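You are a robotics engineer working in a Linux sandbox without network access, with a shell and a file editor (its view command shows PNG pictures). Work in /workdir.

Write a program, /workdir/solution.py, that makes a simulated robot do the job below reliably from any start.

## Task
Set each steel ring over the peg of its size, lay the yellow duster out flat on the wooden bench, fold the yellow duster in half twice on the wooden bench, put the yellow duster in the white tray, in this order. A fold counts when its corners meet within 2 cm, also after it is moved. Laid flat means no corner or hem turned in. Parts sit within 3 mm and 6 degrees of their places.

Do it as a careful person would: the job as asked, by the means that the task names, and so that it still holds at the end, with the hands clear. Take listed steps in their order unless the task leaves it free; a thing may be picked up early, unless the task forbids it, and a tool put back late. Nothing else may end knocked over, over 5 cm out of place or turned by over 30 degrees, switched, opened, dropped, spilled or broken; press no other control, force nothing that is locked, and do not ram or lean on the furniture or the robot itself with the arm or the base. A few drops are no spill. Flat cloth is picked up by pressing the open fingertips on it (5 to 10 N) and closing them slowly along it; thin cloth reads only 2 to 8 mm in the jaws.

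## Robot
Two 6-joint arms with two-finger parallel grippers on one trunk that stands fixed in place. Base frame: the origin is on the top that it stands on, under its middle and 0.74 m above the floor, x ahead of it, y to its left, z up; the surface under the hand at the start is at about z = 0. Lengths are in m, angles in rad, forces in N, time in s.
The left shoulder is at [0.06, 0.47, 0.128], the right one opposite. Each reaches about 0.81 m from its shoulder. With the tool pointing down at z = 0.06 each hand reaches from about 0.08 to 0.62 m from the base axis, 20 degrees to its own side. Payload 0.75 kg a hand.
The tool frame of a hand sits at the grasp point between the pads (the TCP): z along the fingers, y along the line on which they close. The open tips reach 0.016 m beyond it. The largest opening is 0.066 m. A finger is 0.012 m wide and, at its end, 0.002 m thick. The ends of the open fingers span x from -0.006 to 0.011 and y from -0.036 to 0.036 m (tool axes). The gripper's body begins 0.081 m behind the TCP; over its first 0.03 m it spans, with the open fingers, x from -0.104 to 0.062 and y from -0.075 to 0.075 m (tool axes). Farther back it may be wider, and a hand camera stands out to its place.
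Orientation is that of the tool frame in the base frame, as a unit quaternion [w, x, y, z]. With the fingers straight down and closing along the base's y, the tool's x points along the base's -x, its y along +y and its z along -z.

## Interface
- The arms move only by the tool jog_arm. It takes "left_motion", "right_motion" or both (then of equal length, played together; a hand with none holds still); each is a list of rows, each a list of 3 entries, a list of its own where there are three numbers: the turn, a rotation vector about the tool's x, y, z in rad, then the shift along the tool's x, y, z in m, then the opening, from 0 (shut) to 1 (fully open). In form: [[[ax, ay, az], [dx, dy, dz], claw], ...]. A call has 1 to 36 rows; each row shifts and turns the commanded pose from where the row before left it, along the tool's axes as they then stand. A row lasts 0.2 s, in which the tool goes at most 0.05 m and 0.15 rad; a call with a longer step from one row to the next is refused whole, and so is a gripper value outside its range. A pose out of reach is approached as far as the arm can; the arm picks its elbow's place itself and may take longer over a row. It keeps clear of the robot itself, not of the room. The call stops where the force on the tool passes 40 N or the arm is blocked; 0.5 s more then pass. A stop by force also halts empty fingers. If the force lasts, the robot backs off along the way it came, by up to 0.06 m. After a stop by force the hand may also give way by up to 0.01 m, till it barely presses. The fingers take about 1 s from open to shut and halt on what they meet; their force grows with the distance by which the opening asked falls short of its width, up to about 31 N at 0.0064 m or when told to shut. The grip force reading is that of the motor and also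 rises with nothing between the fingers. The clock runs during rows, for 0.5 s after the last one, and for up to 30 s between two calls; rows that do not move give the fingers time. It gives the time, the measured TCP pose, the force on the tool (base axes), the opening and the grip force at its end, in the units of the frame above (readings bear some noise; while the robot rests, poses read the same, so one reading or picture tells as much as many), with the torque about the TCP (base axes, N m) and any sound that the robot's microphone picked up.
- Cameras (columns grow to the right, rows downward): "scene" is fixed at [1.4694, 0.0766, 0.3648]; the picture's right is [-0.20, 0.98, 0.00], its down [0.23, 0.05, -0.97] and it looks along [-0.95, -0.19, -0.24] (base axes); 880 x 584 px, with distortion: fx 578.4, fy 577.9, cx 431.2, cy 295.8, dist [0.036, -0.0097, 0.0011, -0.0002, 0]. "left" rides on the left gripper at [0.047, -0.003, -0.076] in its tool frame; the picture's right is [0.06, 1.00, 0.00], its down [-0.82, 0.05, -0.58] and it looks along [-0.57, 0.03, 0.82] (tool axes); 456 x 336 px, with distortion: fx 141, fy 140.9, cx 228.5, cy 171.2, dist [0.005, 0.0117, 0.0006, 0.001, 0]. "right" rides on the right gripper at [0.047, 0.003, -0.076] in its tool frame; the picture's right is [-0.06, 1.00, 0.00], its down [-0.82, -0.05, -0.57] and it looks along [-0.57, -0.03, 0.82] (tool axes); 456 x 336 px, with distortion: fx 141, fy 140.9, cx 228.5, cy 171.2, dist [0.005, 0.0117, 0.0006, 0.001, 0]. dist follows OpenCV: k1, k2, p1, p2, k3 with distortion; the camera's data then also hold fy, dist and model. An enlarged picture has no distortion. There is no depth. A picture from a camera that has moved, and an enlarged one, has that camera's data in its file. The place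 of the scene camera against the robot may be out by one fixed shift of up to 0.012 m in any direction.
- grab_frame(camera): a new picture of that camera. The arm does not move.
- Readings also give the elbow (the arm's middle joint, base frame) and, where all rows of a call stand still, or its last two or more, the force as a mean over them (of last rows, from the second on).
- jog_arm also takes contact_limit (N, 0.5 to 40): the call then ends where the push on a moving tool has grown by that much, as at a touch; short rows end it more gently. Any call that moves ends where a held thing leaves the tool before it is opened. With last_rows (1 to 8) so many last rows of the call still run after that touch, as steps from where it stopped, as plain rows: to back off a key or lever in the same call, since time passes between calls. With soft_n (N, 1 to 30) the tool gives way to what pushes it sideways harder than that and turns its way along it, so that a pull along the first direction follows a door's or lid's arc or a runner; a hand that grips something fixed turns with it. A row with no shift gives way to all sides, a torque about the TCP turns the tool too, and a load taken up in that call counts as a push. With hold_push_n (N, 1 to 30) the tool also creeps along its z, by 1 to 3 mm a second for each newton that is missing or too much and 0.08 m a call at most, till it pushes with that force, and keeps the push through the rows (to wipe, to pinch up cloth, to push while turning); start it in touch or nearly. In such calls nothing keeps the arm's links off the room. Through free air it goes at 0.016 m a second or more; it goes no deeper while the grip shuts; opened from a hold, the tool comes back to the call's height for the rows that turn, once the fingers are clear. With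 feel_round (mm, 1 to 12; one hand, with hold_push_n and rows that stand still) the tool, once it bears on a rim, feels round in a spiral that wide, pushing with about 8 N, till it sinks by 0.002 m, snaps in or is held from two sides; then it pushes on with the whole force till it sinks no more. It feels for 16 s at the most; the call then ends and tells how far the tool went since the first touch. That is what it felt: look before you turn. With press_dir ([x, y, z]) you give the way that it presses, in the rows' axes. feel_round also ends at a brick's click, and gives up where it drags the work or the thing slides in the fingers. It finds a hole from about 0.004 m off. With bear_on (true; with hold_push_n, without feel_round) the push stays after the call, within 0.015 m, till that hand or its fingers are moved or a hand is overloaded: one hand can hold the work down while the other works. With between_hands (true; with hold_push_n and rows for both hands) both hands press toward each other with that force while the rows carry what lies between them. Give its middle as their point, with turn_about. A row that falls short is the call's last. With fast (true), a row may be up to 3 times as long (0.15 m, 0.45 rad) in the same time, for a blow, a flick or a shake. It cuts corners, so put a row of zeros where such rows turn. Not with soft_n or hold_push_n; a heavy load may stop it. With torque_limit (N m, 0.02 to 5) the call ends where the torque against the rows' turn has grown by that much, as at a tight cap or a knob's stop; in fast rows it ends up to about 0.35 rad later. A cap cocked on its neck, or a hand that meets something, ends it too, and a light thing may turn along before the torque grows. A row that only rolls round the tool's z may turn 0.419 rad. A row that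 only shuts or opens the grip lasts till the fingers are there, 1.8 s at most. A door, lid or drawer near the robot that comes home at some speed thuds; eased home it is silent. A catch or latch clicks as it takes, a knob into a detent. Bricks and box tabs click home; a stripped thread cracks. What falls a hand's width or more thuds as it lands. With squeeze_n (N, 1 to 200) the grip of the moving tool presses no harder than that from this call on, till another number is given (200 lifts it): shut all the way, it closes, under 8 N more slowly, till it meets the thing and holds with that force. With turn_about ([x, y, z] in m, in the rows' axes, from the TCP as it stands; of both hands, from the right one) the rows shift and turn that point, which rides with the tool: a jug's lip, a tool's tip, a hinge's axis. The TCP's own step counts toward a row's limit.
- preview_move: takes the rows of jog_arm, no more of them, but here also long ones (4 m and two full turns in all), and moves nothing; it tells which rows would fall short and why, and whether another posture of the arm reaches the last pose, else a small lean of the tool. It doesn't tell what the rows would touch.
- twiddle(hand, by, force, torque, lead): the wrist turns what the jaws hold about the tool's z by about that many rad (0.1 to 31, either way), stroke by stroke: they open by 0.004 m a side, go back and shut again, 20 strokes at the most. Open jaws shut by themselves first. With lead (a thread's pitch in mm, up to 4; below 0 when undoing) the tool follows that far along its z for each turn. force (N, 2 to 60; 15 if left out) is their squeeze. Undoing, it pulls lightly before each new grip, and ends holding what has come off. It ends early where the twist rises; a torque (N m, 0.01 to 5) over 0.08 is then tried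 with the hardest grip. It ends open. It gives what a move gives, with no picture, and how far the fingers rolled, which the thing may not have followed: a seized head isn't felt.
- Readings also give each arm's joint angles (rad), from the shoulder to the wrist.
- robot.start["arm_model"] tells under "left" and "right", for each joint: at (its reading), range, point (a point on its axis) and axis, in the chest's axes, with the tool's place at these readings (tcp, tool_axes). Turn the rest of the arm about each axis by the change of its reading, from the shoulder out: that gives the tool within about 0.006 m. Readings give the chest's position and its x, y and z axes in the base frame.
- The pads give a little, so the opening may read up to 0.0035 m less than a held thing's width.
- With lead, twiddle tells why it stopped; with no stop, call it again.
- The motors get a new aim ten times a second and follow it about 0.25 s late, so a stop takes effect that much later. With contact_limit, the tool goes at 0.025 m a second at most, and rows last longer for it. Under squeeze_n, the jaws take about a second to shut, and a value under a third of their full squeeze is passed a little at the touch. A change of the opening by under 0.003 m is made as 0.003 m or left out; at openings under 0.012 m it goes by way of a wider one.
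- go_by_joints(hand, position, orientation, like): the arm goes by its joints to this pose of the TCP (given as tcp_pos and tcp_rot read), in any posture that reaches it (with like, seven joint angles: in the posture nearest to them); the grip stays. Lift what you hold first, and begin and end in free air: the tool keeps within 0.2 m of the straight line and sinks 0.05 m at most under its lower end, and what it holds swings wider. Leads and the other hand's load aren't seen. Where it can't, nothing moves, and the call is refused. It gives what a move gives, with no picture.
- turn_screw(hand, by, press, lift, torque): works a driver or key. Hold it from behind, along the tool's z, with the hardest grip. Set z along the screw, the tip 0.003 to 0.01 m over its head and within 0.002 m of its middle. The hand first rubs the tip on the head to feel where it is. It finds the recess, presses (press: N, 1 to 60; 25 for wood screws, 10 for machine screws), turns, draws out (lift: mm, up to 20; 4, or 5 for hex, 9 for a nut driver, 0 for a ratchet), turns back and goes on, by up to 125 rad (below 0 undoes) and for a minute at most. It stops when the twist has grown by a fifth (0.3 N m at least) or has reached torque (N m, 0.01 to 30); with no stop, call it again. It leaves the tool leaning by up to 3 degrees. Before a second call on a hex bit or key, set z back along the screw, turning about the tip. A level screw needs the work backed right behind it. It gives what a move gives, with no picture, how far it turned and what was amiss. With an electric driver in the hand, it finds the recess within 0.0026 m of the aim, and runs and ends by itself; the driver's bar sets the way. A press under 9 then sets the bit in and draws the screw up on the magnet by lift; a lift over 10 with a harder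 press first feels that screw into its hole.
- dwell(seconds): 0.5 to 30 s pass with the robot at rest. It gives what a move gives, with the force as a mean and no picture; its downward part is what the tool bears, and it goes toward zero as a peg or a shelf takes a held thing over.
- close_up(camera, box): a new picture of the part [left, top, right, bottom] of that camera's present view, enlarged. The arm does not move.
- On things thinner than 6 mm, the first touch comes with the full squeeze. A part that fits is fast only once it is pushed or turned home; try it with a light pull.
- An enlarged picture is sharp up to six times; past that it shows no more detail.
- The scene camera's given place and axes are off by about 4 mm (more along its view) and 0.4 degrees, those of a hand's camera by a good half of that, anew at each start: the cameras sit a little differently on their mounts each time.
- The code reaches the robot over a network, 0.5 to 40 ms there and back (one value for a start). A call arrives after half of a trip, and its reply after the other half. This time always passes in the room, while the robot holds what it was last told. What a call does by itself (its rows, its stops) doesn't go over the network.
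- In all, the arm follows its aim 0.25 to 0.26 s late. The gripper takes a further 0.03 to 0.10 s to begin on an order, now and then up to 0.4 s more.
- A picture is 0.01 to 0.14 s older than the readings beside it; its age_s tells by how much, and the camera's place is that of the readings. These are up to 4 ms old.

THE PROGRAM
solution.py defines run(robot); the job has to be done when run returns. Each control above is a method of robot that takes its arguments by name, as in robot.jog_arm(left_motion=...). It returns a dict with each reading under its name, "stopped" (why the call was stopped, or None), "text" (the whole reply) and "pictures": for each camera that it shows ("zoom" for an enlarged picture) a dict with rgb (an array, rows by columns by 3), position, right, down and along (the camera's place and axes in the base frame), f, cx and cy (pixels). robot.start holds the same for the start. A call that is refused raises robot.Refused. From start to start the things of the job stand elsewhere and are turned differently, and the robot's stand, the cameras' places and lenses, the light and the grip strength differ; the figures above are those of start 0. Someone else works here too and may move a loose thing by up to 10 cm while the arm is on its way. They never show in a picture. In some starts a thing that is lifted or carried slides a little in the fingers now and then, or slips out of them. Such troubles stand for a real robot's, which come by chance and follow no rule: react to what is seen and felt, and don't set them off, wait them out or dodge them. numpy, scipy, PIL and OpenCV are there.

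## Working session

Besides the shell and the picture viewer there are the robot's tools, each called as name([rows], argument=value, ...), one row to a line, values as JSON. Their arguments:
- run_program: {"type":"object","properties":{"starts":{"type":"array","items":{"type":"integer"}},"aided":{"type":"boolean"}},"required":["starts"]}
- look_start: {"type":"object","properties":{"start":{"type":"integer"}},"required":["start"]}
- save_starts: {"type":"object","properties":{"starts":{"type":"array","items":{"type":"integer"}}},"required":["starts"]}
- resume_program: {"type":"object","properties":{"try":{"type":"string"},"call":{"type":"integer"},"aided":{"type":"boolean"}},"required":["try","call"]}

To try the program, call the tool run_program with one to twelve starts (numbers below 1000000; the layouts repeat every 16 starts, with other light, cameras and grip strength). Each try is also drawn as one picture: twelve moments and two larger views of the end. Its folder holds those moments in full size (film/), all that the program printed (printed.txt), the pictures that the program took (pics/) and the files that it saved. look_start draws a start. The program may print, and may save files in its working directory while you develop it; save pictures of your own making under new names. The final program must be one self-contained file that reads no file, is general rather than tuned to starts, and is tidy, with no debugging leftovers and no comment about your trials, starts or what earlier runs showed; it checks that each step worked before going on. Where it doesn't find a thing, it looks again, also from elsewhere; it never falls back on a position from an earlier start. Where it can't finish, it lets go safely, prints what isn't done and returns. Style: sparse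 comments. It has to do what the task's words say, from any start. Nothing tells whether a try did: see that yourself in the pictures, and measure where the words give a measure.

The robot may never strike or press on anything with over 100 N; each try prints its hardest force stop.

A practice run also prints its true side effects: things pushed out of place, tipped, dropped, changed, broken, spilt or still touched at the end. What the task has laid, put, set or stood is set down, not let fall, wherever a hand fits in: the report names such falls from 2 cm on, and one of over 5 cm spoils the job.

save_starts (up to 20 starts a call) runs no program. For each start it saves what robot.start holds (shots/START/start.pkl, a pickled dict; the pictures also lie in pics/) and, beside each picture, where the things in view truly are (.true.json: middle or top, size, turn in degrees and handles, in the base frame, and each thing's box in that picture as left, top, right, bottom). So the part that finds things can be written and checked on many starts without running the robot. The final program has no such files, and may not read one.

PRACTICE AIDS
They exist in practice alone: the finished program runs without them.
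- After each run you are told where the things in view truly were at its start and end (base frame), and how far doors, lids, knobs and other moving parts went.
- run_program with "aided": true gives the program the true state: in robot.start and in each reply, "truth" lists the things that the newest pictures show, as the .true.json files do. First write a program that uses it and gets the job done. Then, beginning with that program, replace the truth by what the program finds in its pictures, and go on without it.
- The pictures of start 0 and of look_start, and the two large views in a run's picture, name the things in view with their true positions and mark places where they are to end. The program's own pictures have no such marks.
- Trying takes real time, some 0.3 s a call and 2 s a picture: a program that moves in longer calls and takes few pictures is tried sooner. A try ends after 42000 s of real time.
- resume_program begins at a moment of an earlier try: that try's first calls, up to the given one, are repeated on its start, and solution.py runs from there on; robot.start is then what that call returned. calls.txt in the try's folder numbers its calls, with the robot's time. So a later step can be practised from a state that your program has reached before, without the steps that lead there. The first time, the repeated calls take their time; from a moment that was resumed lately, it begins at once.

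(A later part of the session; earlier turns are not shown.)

run_program(starts=[144,145,146,147,152,153,154,155,156,157,158,159], aided=true)

```text
start 144: the program ran to its end; ended at 1212 s after 990 calls; force stops 0; side effects: gauge duster is still touched; picture: runs/029_start144/film.png
truly, at the start (base frame, m): eight millimetre setting ring middle [0.262, -0.141, 0.007], turned -117.0 degrees; twelve millimetre setting ring middle [0.474, -0.058, 0.007], turned 151.0 degrees; sixteen millimetre setting ring middle [0.505, -0.175, 0.017], turned 74.0 degrees; twenty millimetre setting ring middle [0.585, 0.052, 0.007], turned -152.0 degrees; twenty-four millimetre setting ring middle [0.37, -0.119, 0.017], turned 113.0 degrees; thirty millimetre setting ring middle [0.652, -0.19, 0.017], turned 75.0 degrees; yellow duster middle [0.49, 0.115, 0.019], its own corners [[0.46, 0.045, 0.001], [0.412, 0.153, 0.001], [0.454, 0.189, 0.001], [0.581, 0.144, 0.001]], 23% lying open; wooden bench top [0.335, -0.05, 0.0], turned 90.0 degrees; white tray top [0.584, 0.359, 0.003], turned 91.0 degrees; red kit board middle [0.53, -0.22, 0.008], turned 90.0 degrees; ring stand middle [0.53, -0.3, 0.027], turned 90.0 degrees; duster tray middle [0.584, 0.359, 0.011], turned 91.0 degrees
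truly, at the end (base frame, m): eight millimetre setting ring middle [0.663, -0.3, 0.033], turned -164.0 degrees; twelve millimetre setting ring middle [0.622, -0.3, 0.033], turned 106.0 degrees; sixteen millimetre setting ring middle [0.577, -0.299, 0.033], turned 61.0 degrees; twenty millimetre setting ring middle [0.527, -0.3, 0.033], turned 129.0 degrees; twenty-four millimetre setting ring middle [0.471, -0.3, 0.033], turned 85.0 degrees; thirty millimetre setting ring middle [0.41, -0.3, 0.033], turned 78.0 degrees; yellow duster middle [0.345, 0.113, 0.004], its own corners [[0.27, -0.027, 0.004], [0.305, 0.231, 0.006], [0.304, 0.246, 0.011], [0.275, -0.025, 0.001]], 45% lying open; wooden bench top [0.335, -0.05, 0.0], turned 90.0 degrees; white tray top [0.584, 0.359, 0.003], turned 91.0 degrees; beige kit board middle [0.395, 0.17, -0.189], turned 90.0 degrees; blue t-shirt middle [0.338, -0.522, 0.044], its own corners (two of the hem, then the upper outer ends) [[0.33, -0.428, 0.003], [0.356, -0.532, 0.002], [0.209, -0.441, 0.012], [0.397, -0.453, 0.001]], the middle of its top edge [0.306, -0.632, 0.005], 12% lying open; duster tray middle [0.584, 0.359, 0.011], turned 91.0 degrees; plated test nut middle [0.41, 0.395, -0.183], turned 90.0 degrees; plated test nut middle [0.34, 0.405, -0.183], turned 90.0 degrees; hardened washer middle [0.48, 0.39, -0.18], turned 90.0 degrees; ring stand middle [0.529, -0.3, 0.027], turned 90.0 degrees

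start 145: the program ran to its end; ended at 1063 s after 816 calls; force stops 0; side effects: gauge duster is still touched; picture: runs/029_start145/film.png
truly, at the start (base frame, m): eight millimetre setting ring middle [0.706, -0.071, 0.007], turned -20.0 degrees; twelve millimetre setting ring middle [0.714, -0.162, 0.007], turned 120.0 degrees; sixteen millimetre setting ring middle [0.546, -0.191, 0.017], turned -34.0 degrees; twenty millimetre setting ring middle [0.369, -0.235, 0.017], turned 174.0 degrees; twenty-four millimetre setting ring middle [0.433, -0.091, 0.013], turned -27.0 degrees; thirty millimetre setting ring middle [0.617, -0.052, 0.007], turned -29.0 degrees; yellow duster middle [0.513, 0.066, 0.019], its own corners [[0.511, -0.01, 0.002], [0.43, 0.081, 0.004], [0.46, 0.119, 0.001], [0.616, 0.117, 0.001]], 27% lying open; wooden bench top [0.335, -0.05, 0.0], turned 90.0 degrees; white tray top [0.585, 0.37, 0.003], turned 90.0 degrees; blue t-shirt middle [0.338, -0.522, 0.044], its own corners (two of the hem, then the upper outer ends) [[0.33, -0.428, 0.003], [0.356, -0.532, 0.002], [0.209, -0.441, 0.012], [0.397, -0.453, 0.001]], the middle of its top edge [0.306, -0.632, 0.005], 12% lying open; ring stand middle [0.53, -0.3, 0.027], turned 90.0 degrees
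truly, at the end (base frame, m): eight millimetre setting ring middle [0.663, -0.3, 0.033], turned -31.0 degrees; twelve millimetre setting ring middle [0.623, -0.299, 0.033], turned -31.0 degrees; sixteen millimetre setting ring middle [0.578, -0.3, 0.033], turned -44.0 degrees; twenty millimetre setting ring middle [0.528, -0.3, 0.033], turned 138.0 degrees; twenty-four millimetre setting ring middle [0.471, -0.3, 0.033], turned -94.0 degrees; thirty millimetre setting ring middle [0.41, -0.3, 0.033], turned -39.0 degrees; yellow duster middle [0.215, 0.07, 0.009], its own corners [[0.336, 0.095, 0.012], [0.188, -0.097, 0.053], [0.325, 0.056, 0.001], [0.141, 0.251, 0.015]], 50% lying open; wooden bench top [0.335, -0.05, 0.0], turned 90.0 degrees; white tray top [0.585, 0.37, 0.003], turned 90.0 degrees; red kit board middle [0.53, -0.22, 0.008], turned 90.0 degrees; duster tray middle [0.585, 0.37, 0.011], turned 90.0 degrees; gauge bridge middle [0.43, 0.13, -0.351], turned 90.0 degrees; blue kit board middle [0.395, 0.13, -0.35], turned 90.0 degrees; ring stand middle [0.53, -0.3, 0.027], turned 90.0 degrees; long test bolt middle [0.5, 0.13, -0.349], turned 180.0 degrees; dowel pin middle [0.44, -0.065, -0.348], turned 90.0 degrees

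start 146: the program ran to its end; ended at 1175 s after 953 calls; force stops 0; side effects: gauge duster is still touched; picture: runs/029_start146/film.png
truly, at the start (base frame, m): eight millimetre setting ring middle [0.318, -0.146, 0.007], turned 92.0 degrees; twelve millimetre setting ring middle [0.398, -0.037, 0.007], turned 13.0 degrees; sixteen millimetre setting ring middle [0.528, -0.225, 0.017], turned 167.0 degrees; twenty millimetre setting ring middle [0.564, 0.032, 0.007], turned -179.0 degrees; twenty-four millimetre setting ring middle [0.322, -0.228, 0.007], turned 113.0 degrees; thirty millimetre setting ring middle [0.643, -0.116, 0.017], turned 28.0 degrees; yellow duster middle [0.515, 0.15, 0.019], its own corners [[0.504, 0.07, 0.001], [0.43, 0.158, 0.001], [0.437, 0.196, 0.002], [0.581, 0.164, 0.001]], 26% lying open; wooden bench top [0.335, -0.05, 0.0], turned 90.0 degrees; white tray top [0.601, 0.35, 0.003], turned 88.0 degrees; red kit board middle [0.53, -0.22, 0.008], turned 90.0 degrees; ring stand middle [0.53, -0.3, 0.027], turned 90.0 degrees; duster tray middle [0.601, 0.35, 0.011], turned 88.0 degrees
truly, at the end (base frame, m): eight millimetre setting ring middle [0.663, -0.301, 0.033], turned 59.0 degrees; twelve millimetre setting ring middle [0.622, -0.301, 0.033], turned -26.0 degrees; sixteen millimetre setting ring middle [0.577, -0.301, 0.033], turned 154.0 degrees; twenty millimetre setting ring middle [0.526, -0.3, 0.033], turned 155.0 degrees; twenty-four millimetre setting ring middle [0.471, -0.3, 0.033], turned 92.0 degrees; thirty millimetre setting ring middle [0.41, -0.3, 0.033], turned 26.0 degrees; yellow duster middle [0.192, 0.042, 0.008], its own corners [[0.141, -0.086, 0.016], [0.147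, -0.099, 0.007], [0.354, 0.047, 0.001], [0.153, 0.179, 0.013]], 51% lying open; wooden bench top [0.335, -0.05, 0.0], turned 90.0 degrees; white tray top [0.601, 0.35, 0.003], turned 88.0 degrees; blue t-shirt middle [0.338, -0.522, 0.044], its own corners (two of the hem, then the upper outer ends) [[0.33, -0.428, 0.003], [0.356, -0.532, 0.002], [0.209, -0.441, 0.012], [0.397, -0.453, 0.001]], the middle of its top edge [0.306, -0.632, 0.005], 12% lying open; ring stand middle [0.529, -0.3, 0.027], turned 90.0 degrees; red kit board middle [0.53, -0.22, 0.008], turned 90.0 degrees

start 147: the program ran to its end; ended at 1225 s after 951 calls; force stops 0; side effects: none; picture: runs/029_start147/film.png
truly, at the start (base frame, m): eight millimetre setting ring middle [0.412, -0.162, 0.017], turned -169.0 degrees; twelve millimetre setting ring middle [0.309, -0.157, 0.007], turned -54.0 degrees; sixteen millimetre setting ring middle [0.501, -0.196, 0.017], turned 138.0 degrees; twenty millimetre setting ring middle [0.386, -0.215, 0.017], turned 16.0 degrees; twenty-four millimetre setting ring middle [0.61, -0.133, 0.017], turned -127.0 degrees; thirty millimetre setting ring middle [0.486, -0.066, 0.007], turned -170.0 degrees; yellow duster middle [0.55, 0.092, 0.018], its own corners [[0.541, 0.021, 0.001], [0.464, 0.101, 0.013], [0.48, 0.149, 0.008], [0.614, 0.119, 0.001]], 26% lying open; wooden bench top [0.335, -0.05, 0.0], turned 90.0 degrees; white tray top [0.603, 0.338, 0.003], turned 88.0 degrees; red kit board middle [0.53, -0.22, 0.008], turned 90.0 degrees; ring stand middle [0.53, -0.3, 0.027], turned 90.0 degrees; duster tray middle [0.603, 0.338, 0.011], turned 88.0 degrees
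truly, at the end (base frame, m): eight millimetre setting ring middle [0.664, -0.299, 0.033], turned 151.0 degrees; twelve millimetre setting ring middle [0.623, -0.299, 0.033], turned -85.0 degrees; sixteen millimetre setting ring middle [0.577, -0.299, 0.033], turned 65.0 degrees; twenty millimetre setting ring middle [0.527, -0.299, 0.033], turned -2.0 degrees; twenty-four millimetre setting ring middle [0.471, -0.299, 0.033], turned -133.0 degrees; thirty millimetre setting ring middle [0.411, -0.299, 0.033], turned 172.0 degrees; yellow duster middle [0.276, 0.058, 0.001], its own corners [[0.406, -0.104, 0.006], [0.114, -0.071, 0.005], [0.148, 0.223, 0.001], [0.422, 0.171, 0.001]], 100% lying open; wooden bench top [0.335, -0.05, 0.0], turned 90.0 degrees; white tray top [0.603, 0.338, 0.003], turned 88.0 degrees; beige kit board middle [0.395, 0.17, -0.189], turned 90.0 degrees; duster tray middle [0.603, 0.338, 0.011], turned 88.0 degrees; blue t-shirt middle [0.338, -0.522, 0.044], its own corners (two of the hem, then the upper outer ends) [[0.33, -0.428, 0.003], [0.356, -0.532, 0.002], [0.209, -0.441, 0.012], [0.397, -0.453, 0.001]], the middle of its top edge [0.306, -0.632, 0.005], 12% lying open; ring stand middle [0.529, -0.299, 0.027], turned 90.0 degrees; red kit board middle [0.53, -0.22, 0.008], turned 90.0 degrees; gauge bridge middle [0.43, 0.13, -0.351], turned 90.0 degrees; square column middle [0.425, 0.327, -0.31], turned 90.0 degrees

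start 152: the program ran to its end; ended at 1197 s after 1037 calls; force stops 0; side effects: none; picture: runs/029_start152/film.png
truly, at the start (base frame, m): eight millimetre setting ring middle [0.689, -0.174, 0.017], turned 73.0 degrees; twelve millimetre setting ring middle [0.619, -0.003, 0.007], turned -25.0 degrees; sixteen millimetre setting ring middle [0.577, -0.184, 0.017], turned 68.0 degrees; twenty millimetre setting ring middle [0.438, -0.135, 0.017], turned -77.0 degrees; twenty-four millimetre setting ring middle [0.337, -0.156, 0.007], turned 20.0 degrees; thirty millimetre setting ring middle [0.396, -0.036, 0.007], turned -158.0 degrees; yellow duster middle [0.453, 0.097, 0.018], its own corners [[0.439, 0.032, 0.001], [0.391, 0.107, 0.001], [0.389, 0.165, 0.001], [0.525, 0.105, 0.001]], 24% lying open; wooden bench top [0.335, -0.05, 0.0], turned 90.0 degrees; white tray top [0.601, 0.357, 0.003], turned 94.0 degrees; red kit board middle [0.53, -0.22, 0.008], turned 90.0 degrees; ring stand middle [0.53, -0.3, 0.027], turned 90.0 degrees
truly, at the end (base frame, m): eight millimetre setting ring middle [0.68, -0.292, 0.039], turned 60.0 degrees; twelve millimetre setting ring middle [0.64, -0.293, 0.038], turned -28.0 degrees; sixteen millimetre setting ring middle [0.594, -0.295, 0.037], turned 64.0 degrees; twenty millimetre setting ring middle [0.543, -0.296, 0.036], turned -108.0 degrees; twenty-four millimetre setting ring middle [0.488, -0.298, 0.035], turned 15.0 degrees; thirty millimetre setting ring middle [0.427, -0.3, 0.034], turned 178.0 degrees; yellow duster middle [0.195, 0.09, 0.01], its own corners [[0.151, -0.066, 0.001], [0.202, -0.057, 0.003], [0.212, 0.199, 0.005], [0.216, 0.161, 0.009]], 35% lying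 open; wooden bench top [0.335, -0.05, 0.0], turned 90.0 degrees; white tray top [0.601, 0.357, 0.003], turned 94.0 degrees; blue t-shirt middle [0.338, -0.522, 0.044], its own corners (two of the hem, then the upper outer ends) [[0.33, -0.428, 0.003], [0.356, -0.532, 0.002], [0.209, -0.441, 0.012], [0.397, -0.453, 0.001]], the middle of its top edge [0.306, -0.632, 0.005], 12% lying open; red kit board middle [0.53, -0.22, 0.008], turned 90.0 degrees; ring stand middle [0.546, -0.296, 0.03], turned 92.0 degrees

start 153: the program ran to its end; ended at 1295 s after 1097 calls; force stops 0; side effects: gauge duster is still touched; picture: runs/029_start153/film.png
truly, at the start (base frame, m): eight millimetre setting ring middle [0.493, 0.039, 0.007], turned -57.0 degrees; twelve millimetre setting ring middle [0.39, 0.089, 0.007], turned -12.0 degrees; sixteen millimetre setting ring middle [0.496, -0.118, 0.017], turned 165.0 degrees; twenty millimetre setting ring middle [0.261, -0.034, 0.007], turned 90.0 degrees; twenty-four millimetre setting ring middle [0.346, -0.029, 0.013], turned -42.0 degrees; thirty millimetre setting ring middle [0.648, 0.038, 0.007], turned 31.0 degrees; yellow duster middle [0.5, 0.184, 0.018], its own corners [[0.486, 0.109, 0.001], [0.41, 0.197, 0.001], [0.433, 0.237, 0.003], [0.566, 0.216, 0.003]], 27% lying open; wooden bench top [0.335, 0.05, 0.0], turned 90.0 degrees; white tray top [0.597, 0.468, 0.003], turned 91.0 degrees; blue t-shirt middle [0.338, -0.422, 0.044], its own corners (two of the hem, then the upper outer ends) [[0.33, -0.328, 0.003], [0.356, -0.432, 0.002], [0.209, -0.341, 0.012], [0.397, -0.353, 0.001]], the middle of its top edge [0.306, -0.532, 0.005], 12% lying open; ring stand middle [0.53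, -0.2, 0.027], turned 90.0 degrees; red kit board middle [0.53, -0.12, 0.008], turned 90.0 degrees
truly, at the end (base frame, m): eight millimetre setting ring middle [0.663, -0.205, 0.033], turned -66.0 degrees; twelve millimetre setting ring middle [0.623, -0.204, 0.033], turned -60.0 degrees; sixteen millimetre setting ring middle [0.577, -0.204, 0.033], turned 167.0 degrees; twenty millimetre setting ring middle [0.527, -0.202, 0.033], turned 55.0 degrees; twenty-four millimetre setting ring middle [0.471, -0.201, 0.033], turned -19.0 degrees; thirty millimetre setting ring middle [0.41, -0.2, 0.033], turned -28.0 degrees; yellow duster middle [0.276, 0.176, 0.005], its own corners [[0.138, 0.33, 0.001], [0.127, 0.039, 0.001], [0.371, 0.063, 0.042], [0.378, 0.277, 0.059]], 89% lying open; wooden bench top [0.335, 0.05, 0.0], turned 90.0 degrees; white tray top [0.597, 0.468, 0.003], turned 91.0 degrees; beige kit board middle [0.395, 0.27, -0.189], turned 90.0 degrees; red kit board middle [0.53, -0.12, 0.008], turned 90.0 degrees; duster tray middle [0.597, 0.468, 0.011], turned 91.0 degrees; ring stand middle [0.53, -0.202, 0.027], turned 89.0 degrees; plated test nut middle [0.41, 0.56, -0.183], turned 90.0 degrees; hardened washer middle [0.48, 0.555, -0.18], turned 90.0 degrees; grey kit board middle [0.088, 0.27, -0.189], turned 90.0 degrees

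start 154: the program ran to its end; ended at 1270 s after 990 calls; force stops 0; side effects: gauge duster is still touched; picture: runs/029_start154/film.png
truly, at the start (base frame, m): eight millimetre setting ring middle [0.617, -0.219, 0.017], turned 170.0 degrees; twelve millimetre setting ring middle [0.701, -0.162, 0.015], turned -145.0 degrees; sixteen millimetre setting ring middle [0.492, -0.186, 0.017], turned 7.0 degrees; twenty millimetre setting ring middle [0.33, -0.255, 0.007], turned -155.0 degrees; twenty-four millimetre setting ring middle [0.42, -0.088, 0.013], turned -69.0 degrees; thirty millimetre setting ring middle [0.563, -0.113, 0.017], turned 1.0 degrees; yellow duster middle [0.546, 0.135, 0.018], its own corners [[0.55, 0.054, 0.001], [0.462, 0.134, 0.005], [0.462, 0.184, 0.001], [0.656, 0.185, 0.001]], 28% lying open; wooden bench top [0.335, -0.05, 0.0], turned 90.0 degrees; white tray top [0.594, 0.389, 0.003], turned 91.0 degrees; blue t-shirt middle [0.338, -0.522, 0.044], its own corners (two of the hem, then the upper outer ends) [[0.33, -0.428, 0.003], [0.356, -0.532, 0.002], [0.209, -0.441, 0.012], [0.397, -0.453, 0.001]], the middle of its top edge [0.306, -0.632, 0.005], 12% lying open; duster tray middle [0.594, 0.389, 0.011], turned 91.0 degrees
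truly, at the end (base frame, m): eight millimetre setting ring middle [0.664, -0.299, 0.033], turned 151.0 degrees; twelve millimetre setting ring middle [0.624, -0.299, 0.033], turned -118.0 degrees; sixteen millimetre setting ring middle [0.578, -0.299, 0.033], turned -9.0 degrees; twenty millimetre setting ring middle [0.528, -0.299, 0.033], turned -162.0 degrees; twenty-four millimetre setting ring middle [0.472, -0.299, 0.033], turned -132.0 degrees; thirty millimetre setting ring middle [0.411, -0.299, 0.033], turned -4.0 degrees; yellow duster middle [0.352, 0.054, 0.008], its own corners [[0.305, 0.065, 0.029], [0.31, 0.069, 0.009], [0.297, -0.021, 0.009], [0.279, 0.009, 0.008]], 24% lying open; wooden bench top [0.335, -0.05, 0.0], turned 90.0 degrees; white tray top [0.594, 0.389, 0.003], turned 91.0 degrees; blue t-shirt middle [0.338, -0.522, 0.044], its own corners (two of the hem, then the upper outer ends) [[0.33, -0.428, 0.003], [0.356, -0.532, 0.002], [0.209, -0.441, 0.012], [0.397, -0.453, 0.001]], the middle of its top edge [0.306, -0.632, 0.005], 12% lying open; red kit board middle [0.53, -0.22, 0.008], turned 90.0 degrees; ring stand middle [0.53, -0.299, 0.027], turned 90.0 degrees; dowel pin middle [0.44, -0.065, -0.348], turned 90.0 degrees; gauge bridge middle [0.43, 0.13, -0.351], turned 90.0 degrees; blue kit board middle [0.395, 0.13, -0.35], turned 90.0 degrees; dowel pin middle [0.5, -0.065, -0.348], turned 90.0 degrees

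start 155: the program ran to its end; ended at 1194 s after 937 calls; force stops 0; side effects: none; picture: runs/029_start155/film.png
truly, at the start (base frame, m): eight millimetre setting ring middle [0.322, -0.122, 0.007], turned -8.0 degrees; twelve millimetre setting ring middle [0.732, -0.222, 0.007], turned -33.0 degrees; sixteen millimetre setting ring middle [0.519, -0.2, 0.017], turned 149.0 degrees; twenty millimetre setting ring middle [0.425, -0.09, 0.013], turned 9.0 degrees; twenty-four millimetre setting ring middle [0.335, -0.227, 0.007], turned 82.0 degrees; thirty millimetre setting ring middle [0.565, -0.123, 0.017], turned -40.0 degrees; yellow duster middle [0.577, 0.086, 0.02], its own corners [[0.571, 0.008, 0.001], [0.49, 0.099, 0.001], [0.506, 0.135, 0.002], [0.693, 0.12, 0.001]], 26% lying open; wooden bench top [0.335, -0.05, 0.0], turned 90.0 degrees; white tray top [0.585, 0.354, 0.003], turned 93.0 degrees; blue t-shirt middle [0.338, -0.522, 0.044], its own corners (two of the hem, then the upper outer ends) [[0.33, -0.428, 0.003], [0.356, -0.532, 0.002], [0.209, -0.441, 0.012], [0.397, -0.453, 0.001]], the middle of its top edge [0.306, -0.632, 0.005], 12% lying open; duster tray middle [0.585, 0.354, 0.011], turned 93.0 degrees; ring stand middle [0.53, -0.3, 0.027], turned 90.0 degrees; beige kit board middle [0.395, 0.17, -0.189], turned 90.0 degrees
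truly, at the end (base frame, m): eight millimetre setting ring middle [0.664, -0.299, 0.033], turned -1.0 degrees; twelve millimetre setting ring middle [0.624, -0.3, 0.033], turned -29.0 degrees; sixteen millimetre setting ring middle [0.578, -0.3, 0.033], turned 137.0 degrees; twenty millimetre setting ring middle [0.527, -0.3, 0.033], turned -62.0 degrees; twenty-four millimetre setting ring middle [0.472, -0.3, 0.033], turned 64.0 degrees; thirty millimetre setting ring middle [0.411, -0.3, 0.033], turned -48.0 degrees; yellow duster middle [0.245, 0.023, 0.008], its own corners [[0.376, 0.042, 0.001], [0.166, -0.05, 0.02], [0.35, 0.06, 0.009], [0.143, 0.158, 0.01]], 43% lying open; wooden bench top [0.335, -0.05, 0.0], turned 90.0 degrees; white tray top [0.585, 0.354, 0.003], turned 93.0 degrees; blue t-shirt middle [0.338, -0.522, 0.044], its own corners (two of the hem, then the upper outer ends) [[0.33, -0.428, 0.003], [0.356, -0.532, 0.002], [0.209, -0.441, 0.012], [0.397, -0.453, 0.001]], the middle of its top edge [0.306, -0.632, 0.005], 12% lying open; ring stand middle [0.53, -0.3, 0.027], turned 90.0 degrees; red kit board middle [0.53, -0.22, 0.008], turned 90.0 degrees

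start 156: the program ran to its end; ended at 1088 s after 845 calls; force stops 0; side effects: gauge duster is still touched; picture: runs/029_start156/film.png
truly, at the start (base frame, m): eight millimetre setting ring middle [0.429, -0.027, 0.007], turned -119.0 degrees; twelve millimetre setting ring middle [0.63, 0.045, 0.007], turned 92.0 degrees; sixteen millimetre setting ring middle [0.521, -0.179, 0.017], turned 81.0 degrees; twenty millimetre setting ring middle [0.585, -0.12, 0.017], turned -15.0 degrees; twenty-four millimetre setting ring middle [0.344, -0.142, 0.012], turned -121.0 degrees; thirty millimetre setting ring middle [0.672, -0.122, 0.017], turned 50.0 degrees; yellow duster middle [0.523, 0.072, 0.019], its own corners [[0.488, -0.007, 0.001], [0.443, 0.092, 0.001], [0.465, 0.134, 0.001], [0.634, 0.114, 0.001]], 26% lying open; wooden bench top [0.335, -0.05, 0.0], turned 90.0 degrees; white tray top [0.599, 0.338, 0.003], turned 82.0 degrees; blue t-shirt middle [0.338, -0.522, 0.044], its own corners (two of the hem, then the upper outer ends) [[0.33, -0.428, 0.003], [0.356, -0.532, 0.002], [0.209, -0.441, 0.012], [0.397, -0.453, 0.001]], the middle of its top edge [0.306, -0.632, 0.005], 12% lying open; ring stand middle [0.53, -0.3, 0.027], turned 90.0 degrees
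truly, at the end (base frame, m): eight millimetre setting ring middle [0.663, -0.3, 0.033], turned -164.0 degrees; twelve millimetre setting ring middle [0.622, -0.3, 0.033], turned 17.0 degrees; sixteen millimetre setting ring middle [0.577, -0.3, 0.033], turned 64.0 degrees; twenty millimetre setting ring middle [0.526, -0.3, 0.033], turned -25.0 degrees; twenty-four millimetre setting ring middle [0.471, -0.3, 0.033], turned -108.0 degrees; thirty millimetre setting ring middle [0.41, -0.299, 0.033], turned 47.0 degrees; yellow duster middle [0.262, 0.233, 0.018], its own corners [[0.233, 0.415, 0.064], [0.216, 0.23, 0.001], [0.328, 0.107, 0.016], [0.176, 0.173, 0.007]], 36% lying open; wooden bench top [0.335, -0.05, 0.0], turned 90.0 degrees; white tray top [0.599, 0.338, 0.003], turned 82.0 degrees; duster tray middle [0.599, 0.338, 0.011], turned 82.0 degrees; red kit board middle [0.53, -0.22, 0.008], turned 90.0 degrees; ring stand middle [0.529, -0.3, 0.027], turned 90.0 degrees

start 157: the program ran to its end; ended at 1147 s after 894 calls; force stops 0; side effects: gauge duster is still touched; picture: runs/029_start157/film.png
truly, at the start (base frame, m): eight millimetre setting ring middle [0.417, 0.012, 0.007], turned 128.0 degrees; twelve millimetre setting ring middle [0.721, -0.246, 0.007], turned -90.0 degrees; sixteen millimetre setting ring middle [0.533, -0.176, 0.017], turned 77.0 degrees; twenty millimetre setting ring middle [0.494, -0.094, 0.014], turned -52.0 degrees; twenty-four millimetre setting ring middle [0.385, -0.172, 0.017], turned -84.0 degrees; thirty millimetre setting ring middle [0.698, -0.084, 0.012], turned 14.0 degrees; yellow duster middle [0.528, 0.116, 0.02], its own corners [[0.525, 0.03, 0.001], [0.444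, 0.126, 0.007], [0.457, 0.183, 0.001], [0.647, 0.145, 0.001]], 28% lying open; wooden bench top [0.335, -0.05, 0.0], turned 90.0 degrees; white tray top [0.607, 0.392, 0.003], turned 93.0 degrees; blue t-shirt middle [0.338, -0.522, 0.044], its own corners (two of the hem, then the upper outer ends) [[0.33, -0.428, 0.003], [0.356, -0.532, 0.002], [0.209, -0.441, 0.012], [0.397, -0.453, 0.001]], the middle of its top edge [0.306, -0.632, 0.005], 12% lying open; duster tray middle [0.607, 0.392, 0.011], turned 93.0 degrees; ring stand middle [0.53, -0.3, 0.027], turned 90.0 degrees
truly, at the end (base frame, m): eight millimetre setting ring middle [0.664, -0.299, 0.033], turned 92.0 degrees; twelve millimetre setting ring middle [0.623, -0.3, 0.033], turned -83.0 degrees; sixteen millimetre setting ring middle [0.578, -0.299, 0.033], turned 63.0 degrees; twenty millimetre setting ring middle [0.527, -0.299, 0.033], turned -123.0 degrees; twenty-four millimetre setting ring middle [0.472, -0.299, 0.033], turned -104.0 degrees; thirty millimetre setting ring middle [0.411, -0.299, 0.033], turned 4.0 degrees; yellow duster middle [0.246, 0.316, 0.017], its own corners [[0.251, 0.251, 0.06], [0.165, 0.308, 0.004], [0.29, 0.289, 0.001], [0.242, 0.286, 0.006]], 22% lying open; wooden bench top [0.335, -0.05, 0.0], turned 90.0 degrees; white tray top [0.607, 0.392, 0.003], turned 93.0 degrees; blue t-shirt middle [0.338, -0.522, 0.044], its own corners (two of the hem, then the upper outer ends) [[0.33, -0.428, 0.003], [0.356, -0.532, 0.002], [0.209, -0.441, 0.012], [0.397, -0.453, 0.001]], the middle of its top edge [0.306, -0.632, 0.005], 12% lying open; ring stand middle [0.53, -0.299, 0.027], turned 90.0 degrees; red kit board middle [0.53, -0.22, 0.008], turned 90.0 degrees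; duster tray middle [0.607, 0.392, 0.011], turned 93.0 degrees

start 158: the program ran to its end; ended at 1104 s after 926 calls; force stops 0; side effects: gauge duster is still touched; picture: runs/029_start158/film.png
truly, at the start (base frame, m): eight millimetre setting ring middle [0.54, -0.145, 0.017], turned -155.0 degrees; twelve millimetre setting ring middle [0.642, -0.208, 0.017], turned -24.0 degrees; sixteen millimetre setting ring middle [0.498, -0.23, 0.017], turned 156.0 degrees; twenty millimetre setting ring middle [0.367, 0.023, 0.007], turned -55.0 degrees; twenty-four millimetre setting ring middle [0.35, -0.134, 0.013], turned 123.0 degrees; thirty millimetre setting ring middle [0.471, -0.135, 0.017], turned -32.0 degrees; yellow duster middle [0.528, 0.117, 0.017], its own corners [[0.508, 0.049, 0.002], [0.455, 0.151, 0.001], [0.464, 0.201, 0.001], [0.628, 0.136, 0.001]], 26% lying open; wooden bench top [0.335, -0.05, 0.0], turned 90.0 degrees; white tray top [0.59, 0.344, 0.003], turned 86.0 degrees; red kit board middle [0.53, -0.22, 0.008], turned 90.0 degrees; duster tray middle [0.59, 0.344, 0.011], turned 86.0 degrees; ring stand middle [0.53, -0.3, 0.027], turned 90.0 degrees; beige kit board middle [0.395, 0.17, -0.189], turned 90.0 degrees
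truly, at the end (base frame, m): eight millimetre setting ring middle [0.665, -0.299, 0.033], turned -165.0 degrees; twelve millimetre setting ring middle [0.624, -0.299, 0.033], turned -27.0 degrees; sixteen millimetre setting ring middle [0.579, -0.299, 0.033], turned 151.0 degrees; twenty millimetre setting ring middle [0.528, -0.299, 0.033], turned -93.0 degrees; twenty-four millimetre setting ring middle [0.472, -0.299, 0.033], turned 140.0 degrees; thirty millimetre setting ring middle [0.412, -0.3, 0.033], turned -44.0 degrees; yellow duster middle [0.29, 0.08, 0.007], its own corners [[0.436, -0.061, 0.001], [0.415, 0.215, 0.001], [0.17, 0.195, 0.036], [0.178, -0.056, 0.055]], 92% lying open; wooden bench top [0.335, -0.05, 0.0], turned 90.0 degrees; white tray top [0.59, 0.344, 0.003], turned 86.0 degrees; beige kit board middle [0.395, 0.17, -0.189], turned 90.0 degrees; red kit board middle [0.53, -0.22, 0.008], turned 90.0 degrees; ring stand middle [0.531, -0.3, 0.027], turned 90.0 degrees; fixture base middle [0.325, 0.13, -0.355], turned 90.0 degrees; duster tray middle [0.59, 0.344, 0.011], turned 86.0 degrees; dowel pin middle [0.38, -0.065, -0.348], turned 90.0 degrees

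start 159: the program ran to its end; ended at 1091 s after 870 calls; force stops 0; side effects: gauge duster is still touched; picture: runs/029_start159/film.png
truly, at the start (base frame, m): eight millimetre setting ring middle [0.391, 0.006, 0.007], turned 153.0 degrees; twelve millimetre setting ring middle [0.468, -0.186, 0.017], turned 3.0 degrees; sixteen millimetre setting ring middle [0.551, -0.22, 0.017], turned 150.0 degrees; twenty millimetre setting ring middle [0.669, 0.032, 0.007], turned 9.0 degrees; twenty-four millimetre setting ring middle [0.332, -0.129, 0.007], turned -159.0 degrees; thirty millimetre setting ring middle [0.677, -0.144, 0.017], turned 74.0 degrees; yellow duster middle [0.527, 0.135, 0.019], its own corners [[0.506, 0.065, 0.001], [0.448, 0.158, 0.001], [0.458, 0.19, 0.003], [0.602, 0.149, 0.001]], 25% lying open; wooden bench top [0.335, -0.05, 0.0], turned 90.0 degrees; white tray top [0.6, 0.351, 0.003], turned 85.0 degrees; red kit board middle [0.53, -0.22, 0.008], turned 90.0 degrees; ring stand middle [0.53, -0.3, 0.027], turned 90.0 degrees
truly, at the end (base frame, m): eight millimetre setting ring middle [0.663, -0.299, 0.033], turned 108.0 degrees; twelve millimetre setting ring middle [0.623, -0.299, 0.033], turned -29.0 degrees; sixteen millimetre setting ring middle [0.578, -0.299, 0.033], turned 151.0 degrees; twenty millimetre setting ring middle [0.527, -0.299, 0.033], turned -69.0 degrees; twenty-four millimetre setting ring middle [0.472, -0.298, 0.033], turned -179.0 degrees; thirty millimetre setting ring middle [0.41, -0.298, 0.033], turned 72.0 degrees; yellow duster middle [0.219, 0.072, 0.011], its own corners [[0.28, -0.09, 0.009], [0.263, -0.04, 0.006], [0.21, 0.243, 0.003], [0.307, 0.165,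 0.018]], 46% lying open; wooden bench top [0.335, -0.05, 0.0], turned 90.0 degrees; white tray top [0.6, 0.351, 0.003], turned 85.0 degrees; red kit board middle [0.53, -0.22, 0.008], turned 90.0 degrees; ring stand middle [0.529, -0.299, 0.027], turned 90.0 degrees; duster tray middle [0.6, 0.351, 0.011], turned 85.0 degrees
```

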